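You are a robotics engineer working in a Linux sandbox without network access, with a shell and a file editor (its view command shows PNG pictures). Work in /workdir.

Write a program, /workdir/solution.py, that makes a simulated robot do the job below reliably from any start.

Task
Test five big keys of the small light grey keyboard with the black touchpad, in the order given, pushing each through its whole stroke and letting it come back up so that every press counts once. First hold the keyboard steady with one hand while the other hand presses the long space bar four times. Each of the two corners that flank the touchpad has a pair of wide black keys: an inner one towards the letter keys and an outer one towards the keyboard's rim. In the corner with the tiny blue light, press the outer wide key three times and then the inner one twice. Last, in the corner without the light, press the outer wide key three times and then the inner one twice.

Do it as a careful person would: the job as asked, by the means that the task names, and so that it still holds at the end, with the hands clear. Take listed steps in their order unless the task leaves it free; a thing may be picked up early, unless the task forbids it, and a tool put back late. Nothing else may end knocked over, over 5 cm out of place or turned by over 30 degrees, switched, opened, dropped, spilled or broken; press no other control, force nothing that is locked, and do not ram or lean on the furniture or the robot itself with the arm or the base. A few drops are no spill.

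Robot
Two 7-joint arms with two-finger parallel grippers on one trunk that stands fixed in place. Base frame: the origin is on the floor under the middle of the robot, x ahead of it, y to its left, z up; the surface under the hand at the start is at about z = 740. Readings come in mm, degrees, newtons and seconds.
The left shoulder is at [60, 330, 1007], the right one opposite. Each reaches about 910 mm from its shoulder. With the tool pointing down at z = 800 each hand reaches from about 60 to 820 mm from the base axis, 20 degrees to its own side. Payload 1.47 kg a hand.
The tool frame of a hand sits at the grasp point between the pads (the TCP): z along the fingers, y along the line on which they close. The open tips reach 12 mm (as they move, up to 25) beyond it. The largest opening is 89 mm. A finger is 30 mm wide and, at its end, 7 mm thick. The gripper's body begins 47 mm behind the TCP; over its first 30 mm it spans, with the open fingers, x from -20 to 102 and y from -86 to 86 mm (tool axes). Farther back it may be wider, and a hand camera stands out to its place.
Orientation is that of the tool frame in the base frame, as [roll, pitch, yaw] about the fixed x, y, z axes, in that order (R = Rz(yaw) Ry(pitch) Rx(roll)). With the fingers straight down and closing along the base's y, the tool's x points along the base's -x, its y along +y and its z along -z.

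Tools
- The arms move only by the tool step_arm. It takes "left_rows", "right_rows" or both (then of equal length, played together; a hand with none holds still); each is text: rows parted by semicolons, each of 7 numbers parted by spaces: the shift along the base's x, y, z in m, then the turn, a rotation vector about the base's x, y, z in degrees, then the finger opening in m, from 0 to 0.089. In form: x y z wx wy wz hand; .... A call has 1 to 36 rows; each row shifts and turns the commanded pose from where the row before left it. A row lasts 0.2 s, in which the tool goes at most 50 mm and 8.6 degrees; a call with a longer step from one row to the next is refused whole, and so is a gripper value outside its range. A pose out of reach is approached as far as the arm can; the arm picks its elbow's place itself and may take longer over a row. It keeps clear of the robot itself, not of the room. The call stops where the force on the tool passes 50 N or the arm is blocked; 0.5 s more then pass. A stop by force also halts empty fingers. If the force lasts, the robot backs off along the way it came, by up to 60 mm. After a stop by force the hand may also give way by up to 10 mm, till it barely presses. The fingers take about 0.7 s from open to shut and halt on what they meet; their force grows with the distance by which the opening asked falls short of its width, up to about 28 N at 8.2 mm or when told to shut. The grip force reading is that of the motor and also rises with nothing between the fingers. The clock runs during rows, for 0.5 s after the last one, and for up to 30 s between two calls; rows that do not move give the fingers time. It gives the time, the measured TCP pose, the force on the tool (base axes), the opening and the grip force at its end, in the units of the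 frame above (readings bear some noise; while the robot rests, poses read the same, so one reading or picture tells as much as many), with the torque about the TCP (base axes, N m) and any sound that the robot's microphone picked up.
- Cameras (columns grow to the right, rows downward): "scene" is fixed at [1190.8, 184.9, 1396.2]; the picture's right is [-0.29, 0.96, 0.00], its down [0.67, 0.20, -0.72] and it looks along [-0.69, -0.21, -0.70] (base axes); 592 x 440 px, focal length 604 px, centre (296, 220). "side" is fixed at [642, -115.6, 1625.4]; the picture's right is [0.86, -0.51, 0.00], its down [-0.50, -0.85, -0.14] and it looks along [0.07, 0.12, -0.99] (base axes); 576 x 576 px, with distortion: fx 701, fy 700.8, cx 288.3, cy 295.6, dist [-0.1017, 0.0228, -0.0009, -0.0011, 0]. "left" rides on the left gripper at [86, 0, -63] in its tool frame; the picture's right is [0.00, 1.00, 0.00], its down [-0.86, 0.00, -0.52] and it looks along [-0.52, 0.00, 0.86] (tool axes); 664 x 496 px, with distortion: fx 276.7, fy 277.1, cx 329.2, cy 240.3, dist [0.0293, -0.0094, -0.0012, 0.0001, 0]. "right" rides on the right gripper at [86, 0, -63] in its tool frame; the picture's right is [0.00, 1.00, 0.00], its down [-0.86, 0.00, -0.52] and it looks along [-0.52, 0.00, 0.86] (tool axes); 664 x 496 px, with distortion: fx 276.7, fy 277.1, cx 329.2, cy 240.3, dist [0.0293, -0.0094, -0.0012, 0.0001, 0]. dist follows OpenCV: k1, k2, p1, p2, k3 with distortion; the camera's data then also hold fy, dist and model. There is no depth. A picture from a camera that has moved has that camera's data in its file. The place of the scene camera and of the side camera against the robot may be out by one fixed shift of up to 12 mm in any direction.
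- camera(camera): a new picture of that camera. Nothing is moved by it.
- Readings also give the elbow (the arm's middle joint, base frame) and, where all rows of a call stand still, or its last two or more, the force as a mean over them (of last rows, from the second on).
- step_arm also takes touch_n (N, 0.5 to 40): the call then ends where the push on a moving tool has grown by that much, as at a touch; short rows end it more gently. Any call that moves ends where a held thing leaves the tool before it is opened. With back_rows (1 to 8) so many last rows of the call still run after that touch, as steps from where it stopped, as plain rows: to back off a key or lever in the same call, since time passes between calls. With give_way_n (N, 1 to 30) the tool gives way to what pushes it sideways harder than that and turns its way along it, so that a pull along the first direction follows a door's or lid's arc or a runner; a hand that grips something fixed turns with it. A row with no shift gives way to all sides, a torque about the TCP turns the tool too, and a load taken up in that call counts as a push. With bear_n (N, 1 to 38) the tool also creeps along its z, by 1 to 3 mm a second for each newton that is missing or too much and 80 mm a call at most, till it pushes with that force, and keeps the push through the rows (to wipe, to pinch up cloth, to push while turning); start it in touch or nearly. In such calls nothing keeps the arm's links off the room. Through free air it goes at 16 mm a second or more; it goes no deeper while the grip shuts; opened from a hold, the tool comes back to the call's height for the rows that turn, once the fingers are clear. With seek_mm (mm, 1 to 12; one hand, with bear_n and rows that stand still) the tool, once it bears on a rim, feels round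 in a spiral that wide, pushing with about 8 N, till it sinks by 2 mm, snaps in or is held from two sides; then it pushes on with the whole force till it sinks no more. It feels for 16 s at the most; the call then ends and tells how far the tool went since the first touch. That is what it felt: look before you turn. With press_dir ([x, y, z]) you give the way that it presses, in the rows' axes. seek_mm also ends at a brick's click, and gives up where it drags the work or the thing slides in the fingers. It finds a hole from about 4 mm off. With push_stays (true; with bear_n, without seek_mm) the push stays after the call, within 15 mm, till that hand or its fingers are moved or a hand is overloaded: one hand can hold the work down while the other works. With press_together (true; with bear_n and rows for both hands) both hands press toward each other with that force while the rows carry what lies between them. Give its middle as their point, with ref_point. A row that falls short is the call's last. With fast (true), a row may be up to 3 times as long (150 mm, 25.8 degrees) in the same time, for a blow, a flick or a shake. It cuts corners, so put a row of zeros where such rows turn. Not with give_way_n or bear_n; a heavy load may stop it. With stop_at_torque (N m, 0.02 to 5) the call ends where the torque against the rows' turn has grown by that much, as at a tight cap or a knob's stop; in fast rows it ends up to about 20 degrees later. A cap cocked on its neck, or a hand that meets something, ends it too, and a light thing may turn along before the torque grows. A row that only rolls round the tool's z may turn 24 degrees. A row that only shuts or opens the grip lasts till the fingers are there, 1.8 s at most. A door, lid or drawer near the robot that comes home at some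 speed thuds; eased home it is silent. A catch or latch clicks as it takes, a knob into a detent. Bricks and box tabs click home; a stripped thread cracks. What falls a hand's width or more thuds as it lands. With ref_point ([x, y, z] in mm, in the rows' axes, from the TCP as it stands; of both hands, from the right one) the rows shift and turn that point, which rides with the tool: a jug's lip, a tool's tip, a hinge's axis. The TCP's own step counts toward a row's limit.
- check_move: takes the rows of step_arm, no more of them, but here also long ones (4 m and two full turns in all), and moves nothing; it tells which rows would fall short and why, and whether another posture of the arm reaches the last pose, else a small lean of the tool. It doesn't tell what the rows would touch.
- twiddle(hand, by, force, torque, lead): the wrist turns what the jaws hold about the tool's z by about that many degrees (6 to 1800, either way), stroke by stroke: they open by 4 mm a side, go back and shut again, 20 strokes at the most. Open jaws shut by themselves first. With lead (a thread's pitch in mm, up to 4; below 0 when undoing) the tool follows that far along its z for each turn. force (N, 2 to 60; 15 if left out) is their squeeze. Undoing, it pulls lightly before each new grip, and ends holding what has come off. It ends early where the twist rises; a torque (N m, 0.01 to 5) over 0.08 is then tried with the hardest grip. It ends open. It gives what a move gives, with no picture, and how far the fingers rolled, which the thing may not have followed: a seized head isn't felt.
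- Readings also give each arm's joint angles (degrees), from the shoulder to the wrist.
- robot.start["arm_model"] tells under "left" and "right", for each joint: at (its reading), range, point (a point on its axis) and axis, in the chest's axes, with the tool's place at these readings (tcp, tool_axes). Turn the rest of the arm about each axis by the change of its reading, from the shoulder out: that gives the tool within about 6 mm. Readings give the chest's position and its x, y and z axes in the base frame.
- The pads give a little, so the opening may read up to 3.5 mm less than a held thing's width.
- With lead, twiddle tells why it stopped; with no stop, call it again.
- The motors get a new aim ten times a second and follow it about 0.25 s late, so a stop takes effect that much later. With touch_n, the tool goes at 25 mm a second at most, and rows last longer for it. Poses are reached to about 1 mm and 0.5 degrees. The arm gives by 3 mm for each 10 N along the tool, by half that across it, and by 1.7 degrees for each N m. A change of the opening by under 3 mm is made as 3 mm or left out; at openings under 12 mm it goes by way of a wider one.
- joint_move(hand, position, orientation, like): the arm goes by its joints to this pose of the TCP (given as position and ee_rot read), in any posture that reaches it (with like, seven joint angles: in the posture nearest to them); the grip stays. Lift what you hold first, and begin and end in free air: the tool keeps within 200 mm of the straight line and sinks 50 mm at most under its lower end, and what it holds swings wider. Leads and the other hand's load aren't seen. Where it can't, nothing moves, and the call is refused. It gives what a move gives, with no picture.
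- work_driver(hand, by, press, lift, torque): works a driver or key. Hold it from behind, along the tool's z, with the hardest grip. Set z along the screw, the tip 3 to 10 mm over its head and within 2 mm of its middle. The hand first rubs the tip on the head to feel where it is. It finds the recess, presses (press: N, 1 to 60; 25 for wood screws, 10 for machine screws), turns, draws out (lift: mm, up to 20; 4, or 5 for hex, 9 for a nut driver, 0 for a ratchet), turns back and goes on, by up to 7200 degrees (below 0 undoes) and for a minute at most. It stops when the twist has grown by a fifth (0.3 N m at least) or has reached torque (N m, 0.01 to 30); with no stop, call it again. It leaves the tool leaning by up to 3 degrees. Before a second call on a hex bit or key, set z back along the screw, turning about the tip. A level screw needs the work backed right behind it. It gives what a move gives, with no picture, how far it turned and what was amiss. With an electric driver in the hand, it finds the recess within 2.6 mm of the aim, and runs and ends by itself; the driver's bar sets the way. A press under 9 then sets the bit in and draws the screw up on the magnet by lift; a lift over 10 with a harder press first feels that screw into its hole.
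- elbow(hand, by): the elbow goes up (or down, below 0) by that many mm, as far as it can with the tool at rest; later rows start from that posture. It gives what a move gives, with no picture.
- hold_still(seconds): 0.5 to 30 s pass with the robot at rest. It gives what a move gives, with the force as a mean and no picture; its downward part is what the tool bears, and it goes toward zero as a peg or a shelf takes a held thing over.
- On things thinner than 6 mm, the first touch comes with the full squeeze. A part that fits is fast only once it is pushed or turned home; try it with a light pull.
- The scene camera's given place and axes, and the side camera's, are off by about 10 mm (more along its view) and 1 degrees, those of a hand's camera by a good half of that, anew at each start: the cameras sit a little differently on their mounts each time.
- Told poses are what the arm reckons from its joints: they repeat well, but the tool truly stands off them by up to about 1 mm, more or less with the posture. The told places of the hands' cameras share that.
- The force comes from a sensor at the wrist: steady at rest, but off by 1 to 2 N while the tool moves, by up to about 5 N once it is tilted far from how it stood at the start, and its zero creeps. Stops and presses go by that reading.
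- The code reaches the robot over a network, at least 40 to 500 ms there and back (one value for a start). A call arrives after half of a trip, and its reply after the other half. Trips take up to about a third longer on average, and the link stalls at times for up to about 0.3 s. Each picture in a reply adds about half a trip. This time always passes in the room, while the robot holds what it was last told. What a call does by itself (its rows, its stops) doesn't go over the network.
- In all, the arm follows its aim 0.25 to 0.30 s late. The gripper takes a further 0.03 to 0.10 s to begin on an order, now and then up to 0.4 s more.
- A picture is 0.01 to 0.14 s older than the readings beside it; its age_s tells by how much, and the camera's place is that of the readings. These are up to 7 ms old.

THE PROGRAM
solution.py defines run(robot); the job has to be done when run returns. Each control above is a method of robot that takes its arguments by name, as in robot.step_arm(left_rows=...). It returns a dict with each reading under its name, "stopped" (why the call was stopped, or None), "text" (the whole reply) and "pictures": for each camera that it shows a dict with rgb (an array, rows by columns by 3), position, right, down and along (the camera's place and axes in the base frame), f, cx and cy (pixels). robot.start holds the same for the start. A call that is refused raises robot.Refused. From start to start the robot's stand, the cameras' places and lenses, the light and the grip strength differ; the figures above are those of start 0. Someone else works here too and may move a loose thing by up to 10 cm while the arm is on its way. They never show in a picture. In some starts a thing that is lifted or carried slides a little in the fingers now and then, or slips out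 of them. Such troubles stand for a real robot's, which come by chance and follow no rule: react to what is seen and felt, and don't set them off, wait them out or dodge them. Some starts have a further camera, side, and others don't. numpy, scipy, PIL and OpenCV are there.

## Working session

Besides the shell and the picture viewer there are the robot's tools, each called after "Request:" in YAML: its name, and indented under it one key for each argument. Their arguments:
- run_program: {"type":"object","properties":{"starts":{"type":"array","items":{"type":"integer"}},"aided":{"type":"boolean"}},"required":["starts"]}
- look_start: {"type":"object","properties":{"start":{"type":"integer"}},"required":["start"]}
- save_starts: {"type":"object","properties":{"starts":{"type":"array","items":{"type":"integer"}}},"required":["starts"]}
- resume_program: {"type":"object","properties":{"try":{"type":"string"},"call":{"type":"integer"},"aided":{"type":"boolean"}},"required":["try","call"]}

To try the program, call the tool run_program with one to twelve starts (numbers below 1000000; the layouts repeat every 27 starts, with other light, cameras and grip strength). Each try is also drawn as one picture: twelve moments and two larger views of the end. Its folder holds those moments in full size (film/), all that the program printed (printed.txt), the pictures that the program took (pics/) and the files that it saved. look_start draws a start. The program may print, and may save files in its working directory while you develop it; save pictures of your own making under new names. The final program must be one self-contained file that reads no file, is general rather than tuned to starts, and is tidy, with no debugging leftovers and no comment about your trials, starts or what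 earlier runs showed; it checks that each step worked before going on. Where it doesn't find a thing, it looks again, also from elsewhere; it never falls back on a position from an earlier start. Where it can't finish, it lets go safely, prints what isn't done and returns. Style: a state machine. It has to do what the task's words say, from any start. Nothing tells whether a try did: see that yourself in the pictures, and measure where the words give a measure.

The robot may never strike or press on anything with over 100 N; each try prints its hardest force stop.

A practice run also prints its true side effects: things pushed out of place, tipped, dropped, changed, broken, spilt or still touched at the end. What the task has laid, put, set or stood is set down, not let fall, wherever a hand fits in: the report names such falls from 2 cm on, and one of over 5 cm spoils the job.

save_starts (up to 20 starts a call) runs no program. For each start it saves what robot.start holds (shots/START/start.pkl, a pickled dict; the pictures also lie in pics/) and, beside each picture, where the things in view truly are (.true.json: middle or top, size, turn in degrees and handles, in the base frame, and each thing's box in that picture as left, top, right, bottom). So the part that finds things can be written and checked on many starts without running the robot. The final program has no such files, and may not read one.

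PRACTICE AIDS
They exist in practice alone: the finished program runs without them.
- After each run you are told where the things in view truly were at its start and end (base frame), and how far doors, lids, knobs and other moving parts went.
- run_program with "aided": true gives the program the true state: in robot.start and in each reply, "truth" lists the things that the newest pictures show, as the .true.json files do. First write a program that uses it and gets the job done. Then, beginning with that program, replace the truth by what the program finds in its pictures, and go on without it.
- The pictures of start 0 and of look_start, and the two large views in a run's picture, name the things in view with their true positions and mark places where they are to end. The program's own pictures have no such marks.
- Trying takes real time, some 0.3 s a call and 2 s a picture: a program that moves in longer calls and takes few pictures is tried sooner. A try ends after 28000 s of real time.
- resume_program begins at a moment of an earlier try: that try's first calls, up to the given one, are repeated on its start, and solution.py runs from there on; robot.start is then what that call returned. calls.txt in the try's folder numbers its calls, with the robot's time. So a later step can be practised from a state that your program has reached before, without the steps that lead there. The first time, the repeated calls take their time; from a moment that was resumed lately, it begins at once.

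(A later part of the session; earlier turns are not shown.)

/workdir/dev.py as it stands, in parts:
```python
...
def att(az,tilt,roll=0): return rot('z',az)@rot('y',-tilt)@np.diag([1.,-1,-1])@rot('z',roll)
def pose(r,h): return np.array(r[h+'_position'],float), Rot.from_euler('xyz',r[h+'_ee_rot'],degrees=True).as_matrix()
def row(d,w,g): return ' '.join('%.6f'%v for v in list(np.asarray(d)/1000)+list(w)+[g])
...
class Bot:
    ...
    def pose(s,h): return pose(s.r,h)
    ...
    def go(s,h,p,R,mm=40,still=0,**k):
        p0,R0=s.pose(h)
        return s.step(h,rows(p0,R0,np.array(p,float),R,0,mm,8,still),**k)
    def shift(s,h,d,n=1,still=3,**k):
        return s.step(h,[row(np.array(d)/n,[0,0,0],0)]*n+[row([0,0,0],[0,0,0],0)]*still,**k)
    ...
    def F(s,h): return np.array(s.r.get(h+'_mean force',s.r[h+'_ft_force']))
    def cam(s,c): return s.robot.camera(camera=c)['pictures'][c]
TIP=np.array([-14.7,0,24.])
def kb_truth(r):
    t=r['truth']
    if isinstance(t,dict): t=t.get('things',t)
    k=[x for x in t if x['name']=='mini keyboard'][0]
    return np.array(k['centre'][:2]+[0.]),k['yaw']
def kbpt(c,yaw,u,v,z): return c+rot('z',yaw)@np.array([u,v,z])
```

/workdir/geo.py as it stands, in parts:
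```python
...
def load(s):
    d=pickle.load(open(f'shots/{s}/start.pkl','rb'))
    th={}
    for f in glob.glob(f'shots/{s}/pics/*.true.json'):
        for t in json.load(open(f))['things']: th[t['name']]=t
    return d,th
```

```bash
cd /workdir; cat > solution.py <<'EOF'
import sys; sys.path.insert(0,'/workdir')
from dev import *
def run(robot):
    b=Bot(robot); h='left'; log=[]
    def step(rr,**k):
        b.r=robot.step_arm(left_rows=';'.join(rr),**k); return str(b.r.get('heard')).count('click')
    b.r=robot.step_arm(left_rows=';'.join([row([0,0,0],[0,0,180/22],0)]*22),right_rows=';'.join([row([0,0,0],[0,0,-180/22],0)]*22))
    def tipgo(h,P,R,**k): return b.go(h,P-R@TIP,R,**k)
    def tip(h): p,R=b.pose(h); return p+R@TIP
    c,yaw=kb_truth(robot.start)
    tipgo('right',np.array([560,-260,900.]),att(20,45))
    R=att(yaw+90,50)
    tipgo(h,kbpt(c,yaw,0,-50,850),R); b.cam('left')
    Z=[0,0,0]; st=row(Z,Z,0)
    for name,u,v in [('play',-50,32.7),('space',0,-38.3),('copy',50,32.7)]:
        c,yaw=kb_truth(b.r); tipgo(h,kbpt(c,yaw,u,v,775),R,mm=20)
        for sl in (0.4,0.22):
            P=kbpt(c,yaw,u,v,755); inw=np.array([60,330,755])-P; inw/=np.linalg.norm(inw)
            d=inw*sl+[0,0,-1]; out=[]; k0=kb_truth(b.r); Fs=[]
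            for i in range(20):
                if i%5==0:
                    c,yaw=kb_truth(b.r); P=kbpt(c,yaw,u,v,755.2)
                    tipgo(h,P-2*d,R,mm=10); L=tip(h)[2]-746
                t0=tip(h); F0=b.F(h)
                c1=step([row(d*L,Z,0)]); t1=tip(h); F1=b.F(h)
                c2=step([row(-d*L,Z,0)])
                out.append(c1+10*c2); Fs.append(F1-F0)
                log.append((name,sl,c1,c2,t0,t1,F0,F1,kb_truth(b.r)))
            k1=kb_truth(b.r)
            print(name,sl,''.join(map(str,out)),np.mean(Fs,0),k1[0]-k0[0],k1[1]-k0[1])
        b.shift(h,[0,0,15],n=2,still=0)
    b.shift(h,[0,0,60],n=2,still=0)
    pickle.dump(log,open('log.pkl','wb'))
EOF
```

```text
(no output)
```

Request:
run_program:
  starts: [3,4,5]
  aided: true

```text
start 3: the program ran to its end; ended at 281 s after 275 calls; force stops 4, the hardest at 146 N; side effects: none; picture: runs/012_start3/film.png
truly, at the start (base frame, mm): mini keyboard middle [804.0, -47.0, 746.0], turned -124.0 degrees; space key middle [772.0, -26.0, 754.0], slid to -0.0 (shut 0.0, open 1.0); play key middle [859.0, -24.0, 754.0], slid to -0.0 (shut 0.0, open 1.0); stop key middle [845.0, -18.0, 754.0], slid to -0.0 (shut 0.0, open 1.0); copy key middle [803.0, -107.0, 754.0], slid to -0.0 (shut 0.0, open 1.0); mute key middle [792.0, -96.0, 754.0], slid to -0.0 (shut 0.0, open 1.0); memory stick middle [615.0, -382.0, 775.0], turned -90.0 degrees; usb hub middle [615.0, -410.0, 749.0], turned -90.0 degrees; reversing camera lead middle [733.0, -127.0, 744.0]; up arrow key middle [746.0, -82.0, 754.0], slid to -0.0 (shut 0.0, open 1.0); slash key middle [754.0, -88.0, 754.0], slid to -0.0 (shut 0.0, open 1.0); enter key middle [745.0, -66.0, 754.0], slid to -0.0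 (shut 0.0, open 1.0); forward arrow key middle [752.0, -73.0, 754.0], slid to -0.0 (shut 0.0, open 1.0); close bracket key middle [762.0, -93.0, 754.0], slid to -0.0 (shut 0.0, open 1.0); quote key middle [760.0, -78.0, 754.0], slid to -0.0 (shut 0.0, open 1.0); equals key middle [770.0, -98.0, 754.0], slid to -0.0 (shut 0.0, open 1.0)
truly, at the end (base frame, mm): mini keyboard middle [802.0, -49.0, 746.0], turned -123.0 degrees; space key middle [769.0, -28.0, 754.0], slid to -0.0 (shut 0.0, open 1.0); play key middle [856.0, -25.0, 754.0], slid to -0.0 (shut 0.0, open 1.0); stop key middle [842.0, -19.0, 754.0], slid to -0.0 (shut 0.0, open 1.0); copy key middle [802.0, -109.0, 754.0], slid to -0.0 (shut 0.0, open 1.0); mute key middle [791.0, -98.0, 754.0], slid to -0.0 (shut 0.0, open 1.0); zero key middle [781.0, -82.0, 754.0], slid to -0.0 (shut 0.0, open 1.0); function six key middle [797.0, -82.0, 754.0], slid to -0.0 (shut 0.0, open 1.0); nine key middle [787.0, -73.0, 754.0], slid to -0.0 (shut 0.0, open 1.0); minus key middle [774.0, -91.0, 754.0], slid to -0.0 (shut 0.0, open 1.0); letter p key middle [773.0, -77.0, 754.0], slid to -0.0 (shut 0.0, open 1.0); function five key middle [807.0, -89.0, 754.0], slid to -0.0 (shut 0.0, open 1.0); letter o key middle [779.0, -67.0, 754.0], slid to -0.0 (shut 0.0, open 1.0); open bracket key middle [766.0, -86.0, 754.0], slid to -0.0 (shut 0.0, open 1.0); eight key middle [793.0, -63.0, 754.0], slid to -0.0 (shut 0.0, open 1.0); equals key middle [768.0, -101.0, 754.0], slid to -0.0 (shut 0.0, open 1.0)
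truly, parts that move: space key slides from 0 (shut) to 1 (open) mm: -0 at the start, -0 to 1 on the way, -0 at the end; play key slides from 0 (shut) to 1 (open) mm: -0 at the start, -0 to -0 on the way, -0 at the end; stop key slides from 0 (shut) to 1 (open) mm: -0 at the start, -0 to 1 on the way, -0 at the end; copy key slides from 0 (shut) to 1 (open) mm: -0 at the start, -0 to -0 on the way, -0 at the end; mute key slides from 0 (shut) to 1 (open) mm: -0 at the start, -0 to 1 on the way, -0 at the end; up arrow key slides from 0 (shut) to 1 (open) mm: -0 at the start, -0 to -0 on the way, -0 at the end; slash key slides from 0 (shut) to 1 (open) mm: -0 at the start, -0 to -0 on the way, -0 at the end; enter key slides from 0 (shut) to 1 (open) mm: -0 at the start, -0 to -0 on the way, -0 at the end
s so far: 2, the hardest at 104 N']
  ! ['stops so far: 2, the hardest at 104 N']
  ! ['stops so far: 2, the hardest at 104 N']
space 0.4 11111111111111111111 [ 2.51 -1.31  7.79] [-5.  3.  0.] 0.0
  ! ['stops so far: 2, the hardest at 104 N']
  ! ['stops so far: 2, the hardest at 104 N']
  ! ['stops so far: 2, the hardest at 104 N']
  ! ['stops so far: 2, the hardest at 104 N']
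space 0.22 11111111111111111111 [ 1.31 -0.57  8.27] [ 0. -1.  0.] 1.0
  ! ['stops so far: 2, the hardest at 104 N']
  ! ['left hand out of reach, approached as far as the arm can: row 5 (row 5: joint 1 at its end (1 is at the shoulder); short by 18.0 mm and 0.0 degrees)', 'stops so far: 2, the hardest at 104 N']
  ! ['left hand out of reach, approached as far as the arm can: row 1 (row 1: joint 1 at its end (1 is at the shoulder); short by 9.0 mm and 0.0 degrees)', 'stops so far: 2, the hardest at 104 N']
  ! ['left hand out of reach, approached as far as the arm can: row 1 (row 1: joint 1 at its end (1 is at the shoulder); short by 7.0 mm and 0.0 degrees)', 'stops so far: 2, the hardest at 104 N']
  ! ['left hand out of reach, approached as far as the arm can: row 1 (row 1: joint 1 at its end (1 is at the shoulder); short by 8.0 mm and 0.0 degrees)', 'stops so far: 2, the hardest at 104 N']
  ! ['left hand out of reach, approached as far as the arm can: row 1 (row 1: joint 1 at its end (1 is at the shoulder); short by 8.0 mm and 0.0 degrees)', 'stops so far: 2, the hardest at 104 N']
copy 0.4 01201100010010110001 [ 3.2  -1.    8.19] [-1.  3.  0.] 2.0
  ! ['left hand out of reach, approached as far as the arm can: row 1 (row 1: joint 1 at its end (1 is at the shoulder); short by 8.0 mm and 0.0 degrees)', 'stops so far: 2, the hardest at 104 N']
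  ! ['left hand out of reach, approached as far as the arm can: row 1 (row 1: joint 1 at its end (1 is at the shoulder); short by 9.0 mm and 0.0 degrees)', 'stops so far: 3, the hardest at 104 N']
  ! ['left hand out of reach, approached as far as the arm can: row 1 (row 1: joint 1 at its end (1 is at the shoulder); short by 8.0 mm and 0.0 degrees)', 'stops so far: 4, the hardest at 146 N']
  ! ['left hand out of reach, approached as far as the arm can: row 1 (row 1: joint 1 at its end (1 is at the shoulder); short by 8.0 mm and 0.0 degrees)', 'stops so far: 4, the hardest at 146 N']
copy 0.22 11132212210000001100 [ 0.55 -0.15  7.61] [ 3. -2.  0.] 0.0
  ! ['stops so far: 4, the hardest at 146 N']
  ! ['stops so far: 4, the hardest at 146 N']

start 4: the program ran to its end; ended at 285 s after 275 calls; force stops 0; side effects: none; picture: runs/012_start4/film.png
truly, at the start (base frame, mm): mini keyboard middle [704.0, -47.0, 746.0], turned -124.0 degrees; space key middle [672.0, -26.0, 754.0], slid to -0.0 (shut 0.0, open 1.0); play key middle [759.0, -24.0, 754.0], slid to -0.0 (shut 0.0, open 1.0); stop key middle [745.0, -18.0, 754.0], slid to -0.0 (shut 0.0, open 1.0); copy key middle [703.0, -107.0, 754.0], slid to -0.0 (shut 0.0, open 1.0); mute key middle [692.0, -96.0, 754.0], slid to -0.0 (shut 0.0, open 1.0); memory stick middle [515.0, -382.0, 775.0], turned -90.0 degrees; reversing camera lead middle [633.0, -127.0, 744.0]; usb hub middle [515.0, -410.0, 749.0], turned -90.0 degrees; up arrow key middle [646.0, -82.0, 754.0], slid to -0.0 (shut 0.0, open 1.0); slash key middle [654.0, -88.0, 754.0], slid to -0.0 (shut 0.0, open 1.0); close bracket key middle [662.0, -93.0, 754.0], slid to -0.0 (shut 0.0, open 1.0); equals key middle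 [670.0, -98.0, 754.0], slid to -0.0 (shut 0.0, open 1.0); touch screen middle [691.0, -333.0, 765.0], turned -94.0 degrees; enter key middle [645.0, -66.0, 754.0], slid to -0.0 (shut 0.0, open 1.0); forward arrow key middle [652.0, -73.0, 754.0], slid to -0.0 (shut 0.0, open 1.0)
truly, at the end (base frame, mm): mini keyboard middle [711.0, -53.0, 746.0], turned -124.0 degrees; space key middle [680.0, -31.0, 754.0], slid to -0.0 (shut 0.0, open 1.0); play key middle [766.0, -30.0, 754.0], slid to -0.0 (shut 0.0, open 1.0); stop key middle [752.0, -24.0, 754.0], slid to -0.0 (shut 0.0, open 1.0); copy key middle [710.0, -112.0, 754.0], slid to -0.0 (shut 0.0, open 1.0); mute key middle [699.0, -101.0, 754.0], slid to -0.0 (shut 0.0, open 1.0); function five key middle [716.0, -92.0, 754.0], slid to -0.0 (shut 0.0, open 1.0); function six key middle [706.0, -86.0, 754.0], slid to -0.0 (shut 0.0, open 1.0); minus key middle [683.0, -94.0, 754.0], slid to -0.0 (shut 0.0, open 1.0); equals key middle [677.0, -104.0, 754.0], slid to -0.0 (shut 0.0, open 1.0); function four key middle [725.0, -99.0, 754.0], slid to -0.0 (shut 0.0, open 1.0); zero key middle [690.0, -85.0, 754.0], slid to -0.0 (shut 0.0, open 1.0); nine key middle [696.0, -76.0, 754.0], slid to -0.0 (shut 0.0, open 1.0); open bracket key middle [675.0, -89.0, 754.0], slid to -0.0 (shut 0.0, open 1.0); close bracket key middle [669.0, -98.0, 754.0], slid to -0.0 (shut 0.0, open 1.0); letter p key middle [682.0, -80.0, 754.0], slid to -0.0 (shut 0.0, open 1.0)
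truly, parts that move: space key slides from 0 (shut) to 1 (open) mm: -0 at the start, -0 to 1 on the way, -0 at the end; play key slides from 0 (shut) to 1 (open) mm: -0 at the start, -0 to 1 on the way, -0 at the end; stop key slides from 0 (shut) to 1 (open) mm: -0 at the start, -0 to -0 on the way, -0 at the end; copy key slides from 0 (shut) to 1 (open) mm: -0 at the start, -0 to 1 on the way, -0 at the end; mute key slides from 0 (shut) to 1 (open) mm: -0 at the start, -0 to -0 on the way, -0 at the end; up arrow key slides from 0 (shut) to 1 (open) mm: -0 at the start, -0 to -0 on the way, -0 at the end; slash key slides from 0 (shut) to 1 (open) mm: -0 at the start, -0 to -0 on the way, -0 at the end; close bracket key slides from 0 (shut) to 1 (open) mm: -0 at the start, -0 to -0 on the way, -0 at the end
play 0.4 11111111111111111111 [ 1.2  -0.44  6.79] [-1.  0.  0.] 0.0
play 0.22 11111111111111111111 [-1.35  0.8   7.85] [ 3. -2.  0.] -1.0
space 0.4 11111111111111111111 [ 0.44 -0.41  7.87] [0. 0. 0.] 0.0
space 0.22 11111111111111111111 [-1.83  1.18  8.97] [ 4. -2.  0.] 0.0
copy 0.4 11111111111111111111 [ 1.04 -0.35  6.5 ] [-1.  1.  0.] -1.0
copy 0.22 11111111111111111111 [-0.97  0.8   6.73] [ 2. -3.  0.] 2.0

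start 5: the program ran to its end; ended at 245 s after 275 calls; force stops 0; side effects: none; picture: runs/012_start5/film.png
truly, at the start (base frame, mm): mini keyboard middle [754.0, 3.0, 746.0], turned -124.0 degrees; space key middle [722.0, 24.0, 754.0], slid to -0.0 (shut 0.0, open 1.0); play key middle [809.0, 26.0, 754.0], slid to -0.0 (shut 0.0, open 1.0); stop key middle [795.0, 32.0, 754.0], slid to -0.0 (shut 0.0, open 1.0); copy key middle [753.0, -57.0, 754.0], slid to -0.0 (shut 0.0, open 1.0); mute key middle [742.0, -46.0, 754.0], slid to -0.0 (shut 0.0, open 1.0); memory stick middle [565.0, -332.0, 775.0], turned -90.0 degrees; coiled black cable middle [808.0, 153.0, 747.0]; ctrl key middle [754.0, 71.0, 754.0], slid to -0.0 (shut 0.0, open 1.0); alt key middle [746.0, 59.0, 754.0], slid to -0.0 (shut 0.0, open 1.0); letter z key middle [765.0, 70.0, 754.0], slid to -0.0 (shut 0.0, open 1.0); fn key middle [738.0, 48.0, 754.0], slid to -0.0 (shut 0.0, open 1.0); letter x key middle [759.0, 60.0, 754.0], slid to -0.0 (shut 0.0, open 1.0); letter c key middle [753.0, 51.0, 754.0], slid to -0.0 (shut 0.0, open 1.0); letter a key middle [773.0, 64.0, 754.0], slid to -0.0 (shut 0.0, open 1.0); letter v key middle [746.0, 42.0, 754.0], slid to -0.0 (shut 0.0, open 1.0)
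truly, at the end (base frame, mm): mini keyboard middle [752.0, 3.0, 746.0], turned -124.0 degrees; space key middle [720.0, 25.0, 754.0], slid to -0.0 (shut 0.0, open 1.0); play key middle [807.0, 26.0, 754.0], slid to -0.0 (shut 0.0, open 1.0); stop key middle [793.0, 32.0, 754.0], slid to -0.0 (shut 0.0, open 1.0); copy key middle [750.0, -56.0, 754.0], slid to -0.0 (shut 0.0, open 1.0); mute key middle [740.0, -45.0, 754.0], slid to -0.0 (shut 0.0, open 1.0); function five key middle [756.0, -36.0, 754.0], slid to -0.0 (shut 0.0, open 1.0); function six key middle [747.0, -30.0, 754.0], slid to -0.0 (shut 0.0, open 1.0); function four key middle [766.0, -43.0, 754.0], slid to -0.0 (shut 0.0, open 1.0); minus key middle [724.0, -38.0, 754.0], slid to -0.0 (shut 0.0, open 1.0); zero key middle [730.0, -29.0, 754.0], slid to -0.0 (shut 0.0, open 1.0); equals key middle [717.0, -48.0, 754.0], slid to -0.0 (shut 0.0, open 1.0); nine key middle [736.0, -20.0, 754.0], slid to -0.0 (shut 0.0, open 1.0); open bracket key middle [716.0, -33.0, 754.0], slid to -0.0 (shut 0.0, open 1.0); letter p key middle [722.0, -24.0, 754.0], slid to -0.0 (shut 0.0, open 1.0); close bracket key middle [710.0, -42.0, 754.0], slid to -0.0 (shut 0.0, open 1.0)
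truly, parts that move: space key slides from 0 (shut) to 1 (open) mm: -0 at the start, -0 to 1 on the way, -0 at the end; play key slides from 0 (shut) to 1 (open) mm: -0 at the start, -0 to 1 on the way, -0 at the end; stop key slides from 0 (shut) to 1 (open) mm: -0 at the start, -0 to -0 on the way, -0 at the end; copy key slides from 0 (shut) to 1 (open) mm: -0 at the start, -0 to 1 on the way, -0 at the end; mute key slides from 0 (shut) to 1 (open) mm: -0 at the start, -0 to -0 on the way, -0 at the end; ctrl key slides from 0 (shut) to 1 (open) mm: -0 at the start, -0 to -0 on the way, -0 at the end; alt key slides from 0 (shut) to 1 (open) mm: -0 at the start, -0 to -0 on the way, -0 at the end; letter z key slides from 0 (shut) to 1 (open) mm: -0 at the start, -0 to -0 on the way, -0 at the end
play 0.4 11111111111111111111 [ 1.77 -0.8   7.11] [-3.  0.  0.] 1.0
play 0.22 11111111111111111111 [-0.56  0.38  7.62] [1. 0. 0.] 0.0
space 0.4 11111111111111111111 [ 1.71 -0.16  8.69] [-1.  0.  0.] 0.0
space 0.22 11111111111111111111 [-0.49  0.57  8.9 ] [ 1. -2.  0.] 0.0
copy 0.4 11111111111111111111 [ 1.69 -1.39  7.75] [-1.  3.  0.] -2.0
copy 0.22 11111111111111111111 [-0.2   0.29  7.92] [ 1. -1.  0.] 1.0
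```

```bash
cd /workdir; grep -v "^  ! \['stops so far" runs/012_start3/printed.txt | head -30; head -40 runs/012_start3/calls.txt | cut -c1-220; python3 -c "
import pickle,numpy as np
np.set_printoptions(precision=3,suppress=True,linewidth=170)
s=pickle.load(open('shots/3/start.pkl','rb'))
print(s.keys())
for h in ('left','right'):
    print(h,s[h+'_joint angles'],s[h+'_position'],s[h+'_elbow'])
    m=s['arm_model'][h]
    print(m if not isinstance(m,dict) else '\n'.join(f'{k}: {v}' for k,v in m.items()))
"
```

```text
  ! ['left hand out of reach, approached as far as the arm can: row 7 (row 7: joint 1 at its end (1 is at the shoulder); short by 14.0 mm and 0.0 degrees)']
  ! ['left hand out of reach, approached as far as the arm can: row 1 (row 1: joint 1 at its end (1 is at the shoulder); short by 7.0 mm and 0.0 degrees)']
  ! ['left hand out of reach, approached as far as the arm can: row 1 (row 1: joint 1 at its end (1 is at the shoulder); short by 8.0 mm and 0.0 degrees)']
  ! ['left hand out of reach, approached as far as the arm can: row 1 (row 1: joint 1 at its end (1 is at the shoulder); short by 8.0 mm and 0.0 degrees)']
  ! ['left hand out of reach, approached as far as the arm can: row 1 (row 1: joint 1 at its end (1 is at the shoulder); short by 8.0 mm and 0.0 degrees)']
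play 0.4 11111100110100111011 [ 2.86 -0.26  8.52] [1. 0. 0.] -2.0
  ! ['left hand out of reach, approached as far as the arm can: row 1 (row 1: joint 1 at its end (1 is at the shoulder); short by 8.0 mm and 0.0 degrees)']
  ! ['left hand out of reach, approached as far as the arm can: row 1 (row 1: joint 1 at its end (1 is at the shoulder); short by 8.0 mm and 0.0 degrees)', 'stops so far: 1, the hardest at 50 N']
  ! ['left hand out of reach, approached as far as the arm can: row 1 (row 1: joint 1 at its end (1 is at the shoulder); short by 10.0 mm and 0.0 degrees)', 'stops so far: 2, the hardest at 104 N']
  ! ['left hand out of reach, approached as far as the arm can: row 1 (row 1: joint 1 at its end (1 is at the shoulder); short by 8.0 mm and 0.0 degrees)', 'stops so far: 2, the hardest at 104 N']
play 0.22 322122132221110010000 [0.73 0.25 5.82] [ 0. -5.  0.] 0.0
space 0.4 11111111111111111111 [ 2.51 -1.31  7.79] [-5.  3.  0.] 0.0
space 0.22 11111111111111111111 [ 1.31 -0.57  8.27] [ 0. -1.  0.] 1.0
  ! ['left hand out of reach, approached as far as the arm can: row 5 (row 5: joint 1 at its end (1 is at the shoulder); short by 18.0 mm and 0.0 degrees)', 'stops so far: 2, the hardest at 104 N']
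  ! ['left hand out of reach, approached as far as the arm can: row 1 (row 1: joint 1 at its end (1 is at the shoulder); short by 9.0 mm and 0.0 degrees)', 'stops so far: 2, the hardest at 104 N']
  ! ['left hand out of reach, approached as far as the arm can: row 1 (row 1: joint 1 at its end (1 is at the shoulder); short by 7.0 mm and 0.0 degrees)', 'stops so far: 2, the hardest at 104 N']
  ! ['left hand out of reach, approached as far as the arm can: row 1 (row 1: joint 1 at its end (1 is at the shoulder); short by 8.0 mm and 0.0 degrees)', 'stops so far: 2, the hardest at 104 N']
  ! ['left hand out of reach, approached as far as the arm can: row 1 (row 1: joint 1 at its end (1 is at the shoulder); short by 8.0 mm and 0.0 degrees)', 'stops so far: 2, the hardest at 104 N']
copy 0.4 01201100010010110001 [ 3.2  -1.    8.19] [-1.  3.  0.] 2.0
  ! ['left hand out of reach, approached as far as the arm can: row 1 (row 1: joint 1 at its end (1 is at the shoulder); short by 8.0 mm and 0.0 degrees)', 'stops so far: 2, the hardest at 104 N']
  ! ['left hand out of reach, approached as far as the arm can: row 1 (row 1: joint 1 at its end (1 is at the shoulder); short by 9.0 mm and 0.0 degrees)', 'stops so far: 3, the hardest at 104 N']
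  ! ['left hand out of reach, approached as far as the arm can: row 1 (row 1: joint 1 at its end (1 is at the shoulder); short by 8.0 mm and 0.0 degrees)', 'stops so far: 4, the hardest at 146 N']
  ! ['left hand out of reach, approached as far as the arm can: row 1 (row 1: joint 1 at its end (1 is at the shoulder); short by 8.0 mm and 0.0 degrees)', 'stops so far: 4, the hardest at 146 N']
copy 0.22 11132212210000001100 [ 0.55 -0.15  7.61] [ 3. -2.  0.] 0.0
1 5.1 s step_arm
2 7.2 s step_arm
3 10.4 s step_arm
4 10.5 s camera
5 12.8 s step_arm
6 13.7 s step_arm
7 14.5 s step_arm
8 16.2 s step_arm
9 17.2 s step_arm
10 18.2 s step_arm
11 19.1 s step_arm
12 19.9 s step_arm
13 21.0 s step_arm
14 21.9 s step_arm
15 22.8 s step_arm
16 24.4 s step_arm
17 26.1 s step_arm
18 27.0 s step_arm
19 27.9 s step_arm
20 28.7 s step_arm
21 29.8 s step_arm
22 30.6 s step_arm
23 32.3 s step_arm
24 33.2 s step_arm
25 34.2 s step_arm
26 35.1 s step_arm
27 36.1 s step_arm
28 37.8 s step_arm
29 38.6 s step_arm
30 40.3 s step_arm
31 41.2 s step_arm
32 42.9 s step_arm
33 43.7 s step_arm
34 44.6 s step_arm
35 45.5 s step_arm
36 47.2 s step_arm
37 48.0 s step_arm
38 48.9 s step_arm
39 49.8 s step_arm
40 50.7 s step_arm
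dict_keys(['stopped', 'text', 'clock', 'left_position', 'left_ee_rot', 'left_ft_force', 'left_torque', 'left_grip_width', 'left_finger_force', 'left_joint angles', 'left_elbow', 'right_position', 'right_ee_rot', 'right_ft_force', 'right_torque', 'right_grip_width', 'right_finger_force', 'right_joint angles', 'right_elbow', 'chest position', 'chest axes', 'pictures', 'arm_model'])
left [120.4, -33.2, -97.8, 105.6, -34.7, 72.7, -147.3] [568.8, 256.6, 961.1] [188.9, 447.1, 1248.1]
at: [120.39, -33.2, -97.82, 105.57, -34.68, 72.68, -147.31]
range: [[-175.0, 175.0], [-116.0, 118.0], [-175.0, 175.0], [-3.0, 181.0], [-175.0, 175.0], [-95.0, 178.0], [-175.0, 175.0]]
point: [[60.0, 330.0, 0.0], [60.0, 330.0, 0.0], [141.2, 468.4, 245.2], [189.0, 447.3, 241.3], [504.2, 297.8, 200.7], [504.2, 297.8, 200.7], [568.4, 256.8, 103.8]]
axis: [[0.0, 0.0, -1.0], [0.8626, -0.5058, 0.0], [-0.277, -0.4724, -0.8367], [0.302, 0.7839, -0.5425], [-0.8044, 0.515, 0.2963], [0.5395, 0.842, 0.0011], [-0.0018, -0.0001, 1.0]]
slides: [False, False, False, False, False, False, False]
tcp: [568.6, 256.8, -46.0]
tool_axes: [[-1.0, -0.0007, -0.0018], [-0.0007, 1.0, 0.0001], [0.0018, 0.0001, -1.0]]
right [83.4, -11.2, -62.3, 123.6, -11.2, 62.1, -153.2] [478.7, -194.4, 959.3] [101.9, -368.0, 1299.1]
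at: [83.4, -11.17, -62.3, 123.6, -11.17, 62.14, -153.16]
range: [[-175.0, 175.0], [-116.0, 118.0], [-175.0, 175.0], [-3.0, 181.0], [-175.0, 175.0], [-95.0, 178.0], [-175.0, 175.0]]
point: [[60.0, -330.0, 0.0], [60.0, -330.0, 0.0], [53.5, -386.4, 287.5], [102.4, -367.9, 292.2], [411.0, -228.6, 199.1], [411.0, -228.6, 199.1], [478.8, -194.3, 102.1]]
axis: [[0.0, 0.0, 1.0], [-0.9934, 0.115, 0.0], [-0.0223, -0.1924, 0.9811], [-0.3619, 0.9163, 0.1715], [0.7886, 0.3991, -0.4679], [-0.4514, 0.8923, 0.0003], [-0.0007, 0.0, -1.0]]
slides: [False, False, False, False, False, False, False]
tcp: [478.7, -194.3, -47.7]
tool_axes: [[-1.0, 0.0002, 0.0007], [0.0002, 1.0, 0.0], [-0.0007, 0.0, -1.0]]
```

View /workdir/runs/012_start3/film.png

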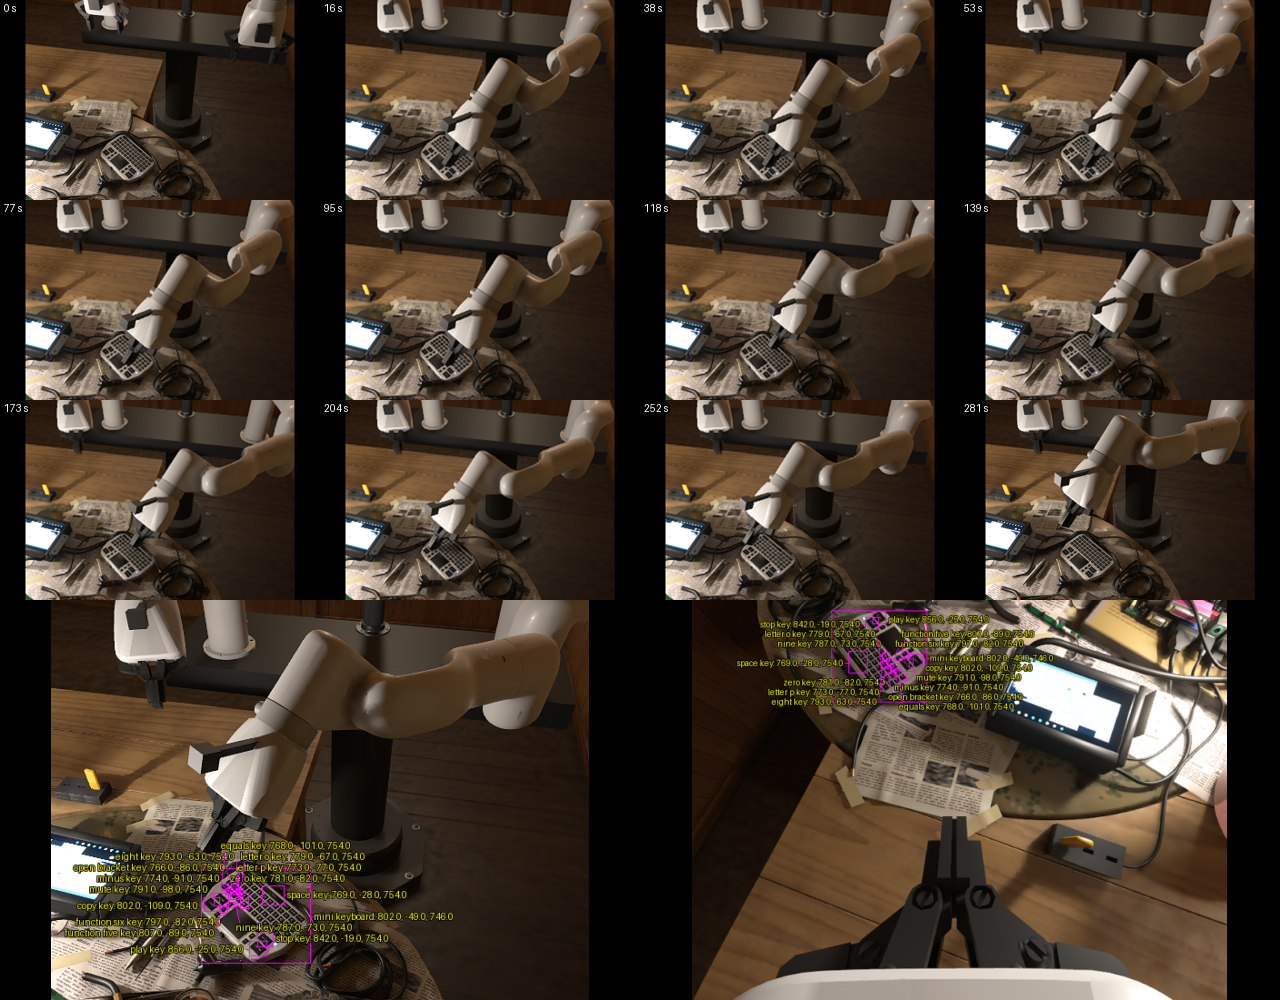

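```bash
cd /workdir; cat > kin.py <<'EOF'
import numpy as np, pickle
from scipy.spatial.transform import Rotation as Rot
from scipy.optimize import least_squares
from dev import *
class Arm:
    def __init__(s,start,h):
        m=start['arm_model'][h]
        A=np.array(start['chest axes'],float).T; o=np.array(start['chest position'],float)
        s.at=np.array(m['at']); s.lim=np.array(m['range'])
        s.pt=np.array(m['point'])@A.T+o; s.ax=np.array(m['axis'])@A.T; s.ax/=np.linalg.norm(s.ax,axis=1)[:,None]
        s.p=A@np.array(m['tcp'])+o; s.R=A@np.array(m['tool_axes']).T
    def fk(s,q):
        R=np.eye(3); t=np.zeros(3); P=[];A=[]
        Rs=Rot.from_rotvec(s.ax*np.radians(q-s.at)[:,None]).as_matrix()
        for i in range(7):
            P.append(R@s.pt[i]+t); A.append(R@s.ax[i])
            t=t+R@(s.pt[i]-Rs[i]@s.pt[i]); R=R@Rs[i]
        return R@s.p+t,R@s.R,np.array(P),np.array(A)
    def jac(s,q,tip=np.zeros(3)):
        p,R,P,A=s.fk(q); p=p+R@tip
        return np.vstack([np.cross(A,p-P).T,A.T])
    def ik(s,p,R,q0,w=0.02):
        def f(q):
            pp,RR,_,_=s.fk(q)
            return np.r_[pp-p,3*Rot.from_matrix(RR@R.T).as_rotvec(degrees=True),w*(q-q0)]
        r=least_squares(f,np.clip(q0,s.lim[:,0]+1,s.lim[:,1]-1),bounds=(s.lim[:,0],s.lim[:,1]))
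        return r.x,np.linalg.norm(r.fun[:6])
EOF
python3 -c "
from kin import *
for n in range(40):
    s=pickle.load(open(f'shots/{n}/start.pkl','rb'))
    print(n,np.round(s['left_joint angles']).astype(int),np.round(s['right_joint angles']).astype(int),np.round(s['left_position']),np.round(s['right_position']))
s=pickle.load(open('shots/3/start.pkl','rb')); s2=pickle.load(open('shots/0/start.pkl','rb'))
for h in ('left','right'):
    a=Arm(s,h); print(a.fk(np.array(s2[h+'_joint angles']))[:2],s2[h+'_position'])
    print(a.fk(np.zeros(7)))
"
```

```text
0 [ 105  -36  -76  120  -36   74 -137] [ -64   24   84  113  -26   67 -150] [489. 214. 969.] [ 540. -238.  955.]
1 [  39  -13  -14  125   -3   68 -153] [ -85   35  102  115  -35   77 -150] [ 434.  160. 1000.] [ 516. -313.  990.]
2 [  51  -25  -27  125  -12   78 -151] [  79  -33  -48  126  -25   79 -138] [ 408.  218. 1050.] [ 414. -208. 1026.]
3 [ 120  -33  -98  106  -35   73 -147] [  83  -11  -62  124  -11   62 -153] [569. 257. 961.] [ 479. -194.  959.]
4 [   8    8   14  106   -2   66 -158] [  91  -16  -73  124  -17   62 -153] [541. 150. 974.] [ 490. -226.  952.]
5 [ 120  -37 -100  105  -38   72 -149] [  83  -21  -51  122  -17   73 -141] [582. 288. 944.] [ 435. -158. 1016.]
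6 [  40   -7  -12  122   -2   65 -151] [ 107  -32  -86  105  -33   79 -152] [445. 126. 983.] [ 550. -298. 1010.]
7 [  10    0    7  115    0   65 -163] [  98  -37  -66  124  -34   75 -134] [511. 192. 981.] [ 453. -204.  984.]
8 [ -28   23   49   96  -18   69 -155] [  78  -22  -60  124  -20   68 -152] [601. 210. 964.] [ 472. -250.  983.]
9 [  38  -17  -15  128   -5   69 -154] [  82  -27  -50  124  -21   75 -139] [ 424.  184. 1003.] [ 426. -181. 1017.]
10 [  41   -7  -12  118   -2   69 -150] [ -50   44   80   93  -44   81 -145] [ 447.  120. 1009.] [ 613. -262.  964.]
11 [ 121  -33  -93  105  -34   76 -143] [ 116  -40  -90   99  -41   83 -148] [553. 218. 984.] [ 576. -298. 1001.]
12 [  40   -7  -12  122   -2   65 -151] [ 101  -34  -87  110  -35   75 -154] [446. 123. 982.] [ 544. -333.  979.]
13 [  34   -5  -18  124   -2   60 -163] [ -60   30   93  113  -32   72 -135] [484. 212. 956.] [ 508. -164.  969.]
14 [  36   -6  -18  120   -2   66 -161] [  84  -22  -74  118  -23   70 -160] [481. 200. 987.] [ 508. -314.  990.]
15 [  40  -11  -13  125   -3   66 -152] [  83  -24  -51  123  -19   74 -140] [438. 149. 987.] [ 432. -167. 1016.]
16 [ 120  -34  -93  108  -36   73 -142] [  97  -31  -85  117  -33   70 -154] [548. 220. 962.] [ 527. -324.  956.]
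17 [ 121  -32  -99  106  -33   72 -148] [  98  -37  -67  122  -35   77 -135] [568. 251. 962.] [ 462. -217.  992.]
18 [  39  -13  -14  125   -3   68 -153] [ -61   37   83   99  -38   79 -151] [434. 161. 998.] [ 588. -301.  984.]
19 [ 107  -35  -78  119  -36   73 -136] [ -69   20   86  113  -22   67 -154] [492. 209. 966.] [ 536. -252.  968.]
20 [  40  -10  -13  118   -2   71 -151] [ -65   32   92  106  -32   77 -144] [ 442.  138. 1022.] [ 543. -233.  999.]
21 [  38  -23  -16  127   -6   75 -156] [ -56   40   84  101  -41   78 -143] [ 409.  217. 1037.] [ 579. -245.  965.]
22 [  26   -5    3  121    0   64 -151] [ -61   36   87   97  -36   82 -149] [448. 117. 976.] [ 579. -282. 1011.]
23 [  40  -10  -13  123   -2   67 -152] [  84  -27  -50  119  -21   79 -139] [439. 146. 996.] [ 428. -176. 1045.]
24 [  98  -24  -73  117  -24   72 -145] [  82  -27  -49  122  -21   78 -139] [490. 210. 997.] [ 425. -182. 1034.]
25 [  80  -15  -62  126  -15   62 -154] [  83  -21  -50  117  -16   77 -141] [479. 225. 956.] [ 437. -155. 1042.]
26 [ 124  -39  -96  106  -41   74 -140] [  83  -23  -50  119  -18   77 -140] [565. 228. 945.] [ 433. -164. 1037.]
27 [  10    0    6  116    0   64 -164] [  82  -26  -49  120  -20   78 -140] [510. 198. 973.] [ 428. -174. 1040.]
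28 [  78  -25  -48  126  -19   72 -141] [  66  -22  -52  118  -18   77 -159] [ 426.  181. 1004.] [ 472. -292. 1041.]
29 [ 107  -39  -78  122  -41   72 -134] [ -57   29   84  114  -31   67 -140] [488. 218. 946.] [ 528. -187.  941.]
30 [  40  -12  -13  118   -3   73 -152] [ 109  -40  -86   96  -39   88 -153] [ 438.  150. 1033.] [ 568. -340. 1036.]
31 [ 125  -39  -96  104  -41   76 -140] [  84  -18  -68  122  -18   66 -155] [568. 220. 955.] [ 491. -254.  975.]
32 [  39  -16  -14  122   -4   73 -154] [  96  -38  -67  121  -35   79 -137] [ 429.  174. 1030.] [ 467. -231.  998.]
33 [  40   -8  -12  124   -2   64 -152] [  98  -14  -81  123  -16   60 -154] [443. 134. 980.] [ 500. -226.  942.]
34 [  14    0    4  117    0   63 -162] [  97  -14  -80  123  -16   60 -154] [506. 182. 969.] [ 499. -226.  943.]
35 [  38  -20  -16  127   -6   72 -155] [ -60   35   88  106  -36   76 -142] [ 417.  200. 1022.] [ 552. -227.  976.]
36 [  33   -4  -11  124   -1   60 -158] [ 110  -31  -88  115  -34   70 -144] [472. 166. 954.] [ 529. -244.  956.]
37 [  -3   27   22   83  -10   72 -159] [ -59   37   85  103  -38   77 -144] [641. 183. 962.] [ 571. -250.  970.]
38 [  39  -16  -15  126   -4   69 -154] [  79  -35  -47  125  -25   82 -138] [ 427.  179. 1007.] [ 410. -216. 1039.]
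39 [  31   -4  -14  126   -1   58 -162] [ 101  -36  -87  109  -37   76 -155] [482. 201. 941.] [ 547. -349.  979.]
(array([488.74, 214.25, 969.05]), array([[-1.,  0., -0.],
       [ 0.,  1., -0.],
       [ 0., -0., -1.]])) [488.8, 214.5, 968.9]
(array([ -41.21,  329.95, 1889.3 ]), array([[-1., -0., -0.],
       [ 0., -1., -0.],
       [-0., -0.,  1.]]), array([[  60.07,  329.89, 1006.9 ],
       [  60.07,  329.89, 1006.9 ],
       [  60.06,  329.93, 1299.94],
       [ 112.46,  329.93, 1299.95],
       [  34.92,  329.95, 1642.5 ],
       [  34.92,  329.95, 1642.5 ],
       [ -41.12,  329.96, 1739.5 ]]), array([[ 0.,  0., -1.],
       [ 0.,  1.,  0.],
       [ 0., -0., -1.],
       [ 0.,  1.,  0.],
       [ 0.,  0., -1.],
       [ 0.,  1.,  0.],
       [ 0.,  0., -1.]]))
(array([ 539.87, -238.41,  955.07]), array([[-1.,  0.,  0.],
       [ 0.,  1., -0.],
       [-0., -0., -1.]])) [539.5, -238.2, 954.7]
(array([ -41.06, -330.08, 1889.17]), array([[-1., -0.,  0.],
       [ 0., -1.,  0.],
       [ 0.,  0.,  1.]]), array([[  59.93, -330.11, 1006.9 ],
       [  59.93, -330.11, 1006.9 ],
       [  59.93, -330.14, 1299.95],
       [ 112.42, -330.09, 1299.91],
       [  34.98, -330.09, 1642.41],
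       [  34.98, -330.09, 1642.41],
       [ -41.06, -330.09, 1739.37]]), array([[ 0.,  0.,  1.],
       [ 0.,  1.,  0.],
       [ 0.,  0.,  1.],
       [ 0.,  1.,  0.],
       [ 0.,  0.,  1.],
       [ 0.,  1., -0.],
       [ 0.,  0.,  1.]]))
```

```bash
cd /workdir; cat geo.py model1.py; python3 -c "
import json,glob
seen={}
for f in glob.glob('shots/0/pics/*.true.json')+glob.glob('shots/3/pics/*.true.json')+glob.glob('shots/6/pics/*.true.json')+glob.glob('shots/9/pics/*.true.json'):
    t=json.load(open(f))
    if isinstance(t,dict): t=t.get('things',t)
    for x in t:
        if not x['name'].endswith(' key'): seen[x['name']]=x
for k,x in seen.items(): print(k,{a:b for a,b in x.items() if a not in('name','box')})
" | cut -c1-200
```

```text
import numpy as np, cv2, pickle, json, glob
def project(p, P):
    P=np.asarray(P,float).reshape(-1,3)
    d=P-np.asarray(p['position'])
    x=d@np.asarray(p['right']); y=d@np.asarray(p['down']); z=d@np.asarray(p['along'])
    x=x/z; y=y/z
    if 'dist' in p:
        k1,k2,p1,p2,k3=p['dist']; r=x*x+y*y; g=1+k1*r+k2*r*r+k3*r**3
        x,y=x*g+2*p1*x*y+p2*(r+2*x*x), y*g+p1*(r+2*y*y)+2*p2*x*y
    return np.stack([p['f']*x+p['cx'],p.get('fy',p['f'])*y+p['cy']],1)
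def rect(p,c,yaw,z,hw,hh,s):
    u,v=np.meshgrid(np.arange(-hw,hw,1/s)+0.5/s,np.arange(hh,-hh,-1/s)-0.5/s)
    a=np.radians(yaw)
    P=np.stack([c[0]+u*np.cos(a)-v*np.sin(a),c[1]+u*np.sin(a)+v*np.cos(a),np.full_like(u,z)],-1)
    q=project(p,P).reshape(u.shape+(2,)).astype(np.float32)
    return cv2.remap(p['rgb'],q[...,0],q[...,1],cv2.INTER_CUBIC)
def load(s):
    d=pickle.load(open(f'shots/{s}/start.pkl','rb'))
    th={}
    for f in glob.glob(f'shots/{s}/pics/*.true.json'):
        for t in json.load(open(f))['things']: th[t['name']]=t
    return d,th
from geo import *
from scipy.optimize import least_squares
from scipy.spatial.transform import Rotation as Rot
log=pickle.load(open('runs/005_start0/log.pkl','rb'))
KEYS=[(-61.6+11.2*i,0.3-9.6*j,8.6,7) for i in range(12) for j in range(4)]
KEYS+=[(0,-38.3,39,7),(48.7,-38.3,25,7),(28,-38.3,12,7),(-28,-38.3,11,7),(-42,-38.3,11,7),(-56,-38.3,11,7),(0,25.5,45,34)]
for s in (-1,1): KEYS+=[(s*50,32.7,18,13),(s*47,17.6,18,10.5)]+[(s*31,v,6,8) for v in (14.5,26,37.5)]
S=4;HW,HH=90,60
def templ():
    t=np.ones((2*HH*S*4,2*HW*S*4),np.float32)
    for u,v,w,h in KEYS:
        t[int(round((HH-v-h/2)*S*4)):int(round((HH-v+h/2)*S*4)),int(round((HW+u-w/2)*S*4)):int(round((HW+u+w/2)*S*4))]=0
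    return cv2.resize(t,None,fx=.25,fy=.25,interpolation=cv2.INTER_AREA)
T=templ()
def prep(im):
    g=np.log(im.astype(np.float32).mean(2)+15)
    return cv2.GaussianBlur(g,(0,0),2)-cv2.GaussianBlur(g,(0,0),24)
Tp=cv2.GaussianBlur(T,(0,0),3); Tp=Tp-cv2.GaussianBlur(Tp,(0,0),24)
out=[]
for i in (1,2,3,8,9,10):
    p=log[i][2]
    im=rect(p,[804,-47],-124,755,HW,HH,S)
    g=prep(im)
    r=cv2.matchTemplate(g,Tp[15*S:-15*S,22*S:-22*S],cv2.TM_CCOEFF_NORMED); _,m,_,l=cv2.minMaxLoc(r)
    W=np.array([[1,0,l[0]-22*S],[0,1,l[1]-15*S],[0,0,1]],np.float32)
    mask=np.zeros(g.shape,np.uint8); mask[12*S:-12*S,18*S:-18*S]=1
    cc,W=cv2.findTransformECC(Tp,g,W,cv2.MOTION_HOMOGRAPHY,(3,100,1e-6),mask,5)
    print(i,m,l,cc)
    out.append(cv2.warpPerspective(im,W,im.shape[1::-1],flags=cv2.INTER_CUBIC|cv2.WARP_INVERSE_MAP))
o=np.median(out[:4],0)
o=(255*(o/255)**0.6).astype(np.uint8)
o=cv2.resize(o,None,fx=2.5,fy=2.5,interpolation=cv2.INTER_CUBIC)[:,:,::-1].copy()
for u,v,w,h in KEYS: cv2.rectangle(o,(int((HW+u-w/2)*10),int((HH-v-h/2)*10)),(int((HW+u+w/2)*10),int((HH-v+h/2)*10)),(0,255,0),1)
for u in range(-80,81,10): cv2.putText(o,str(u),((HW+u)*10-10,20),0,.5,(0,255,255)); cv2.line(o,((HW+u)*10,25),((HW+u)*10,60),(0,255,255))
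for v in range(-50,51,10): cv2.putText(o,str(v),(5,(HH-v)*10),0,.5,(0,255,255)); cv2.line(o,(30,(HH-v)*10),(70,(HH-v)*10),(0,255,255))
cv2.imwrite('v/z.png',o)
mini keyboard {'centre': [804.0, -47.0, 746.0], 'size': [152.0, 97.0, 13.0], 'yaw': -124.0, 'tilt': 0, 'foot_top_z': [740.0, 753.0]}
memory stick {'centre': [615.0, -382.0, 775.0], 'size': [18.0, 8.0, 54.0], 'yaw': -90.0, 'tilt': 0, 'foot_top_z': [748.0, 802.0]}
usb hub {'centre': [615.0, -410.0, 749.0], 'size': [84.0, 40.0, 18.0], 'yaw': -90.0, 'tilt': 0, 'foot_top_z': [740.0, 758.0]}
reversing camera lead {'centre': [733.0, -127.0, 744.0], 'corners': [[805.0, -202.0, 744.0], [679.0, -69.0, 743.0], [610.0, -90.0, 742.0], [803.0, -244.0, 748.0]], 'top_z': 748.0}
touch screen {'centre': [791.0, -333.0, 765.0], 'size': [239.0, 122.0, 50.0], 'yaw': -94.0, 'tilt': 0, 'foot_top_z': [740.0, 790.0]}
```

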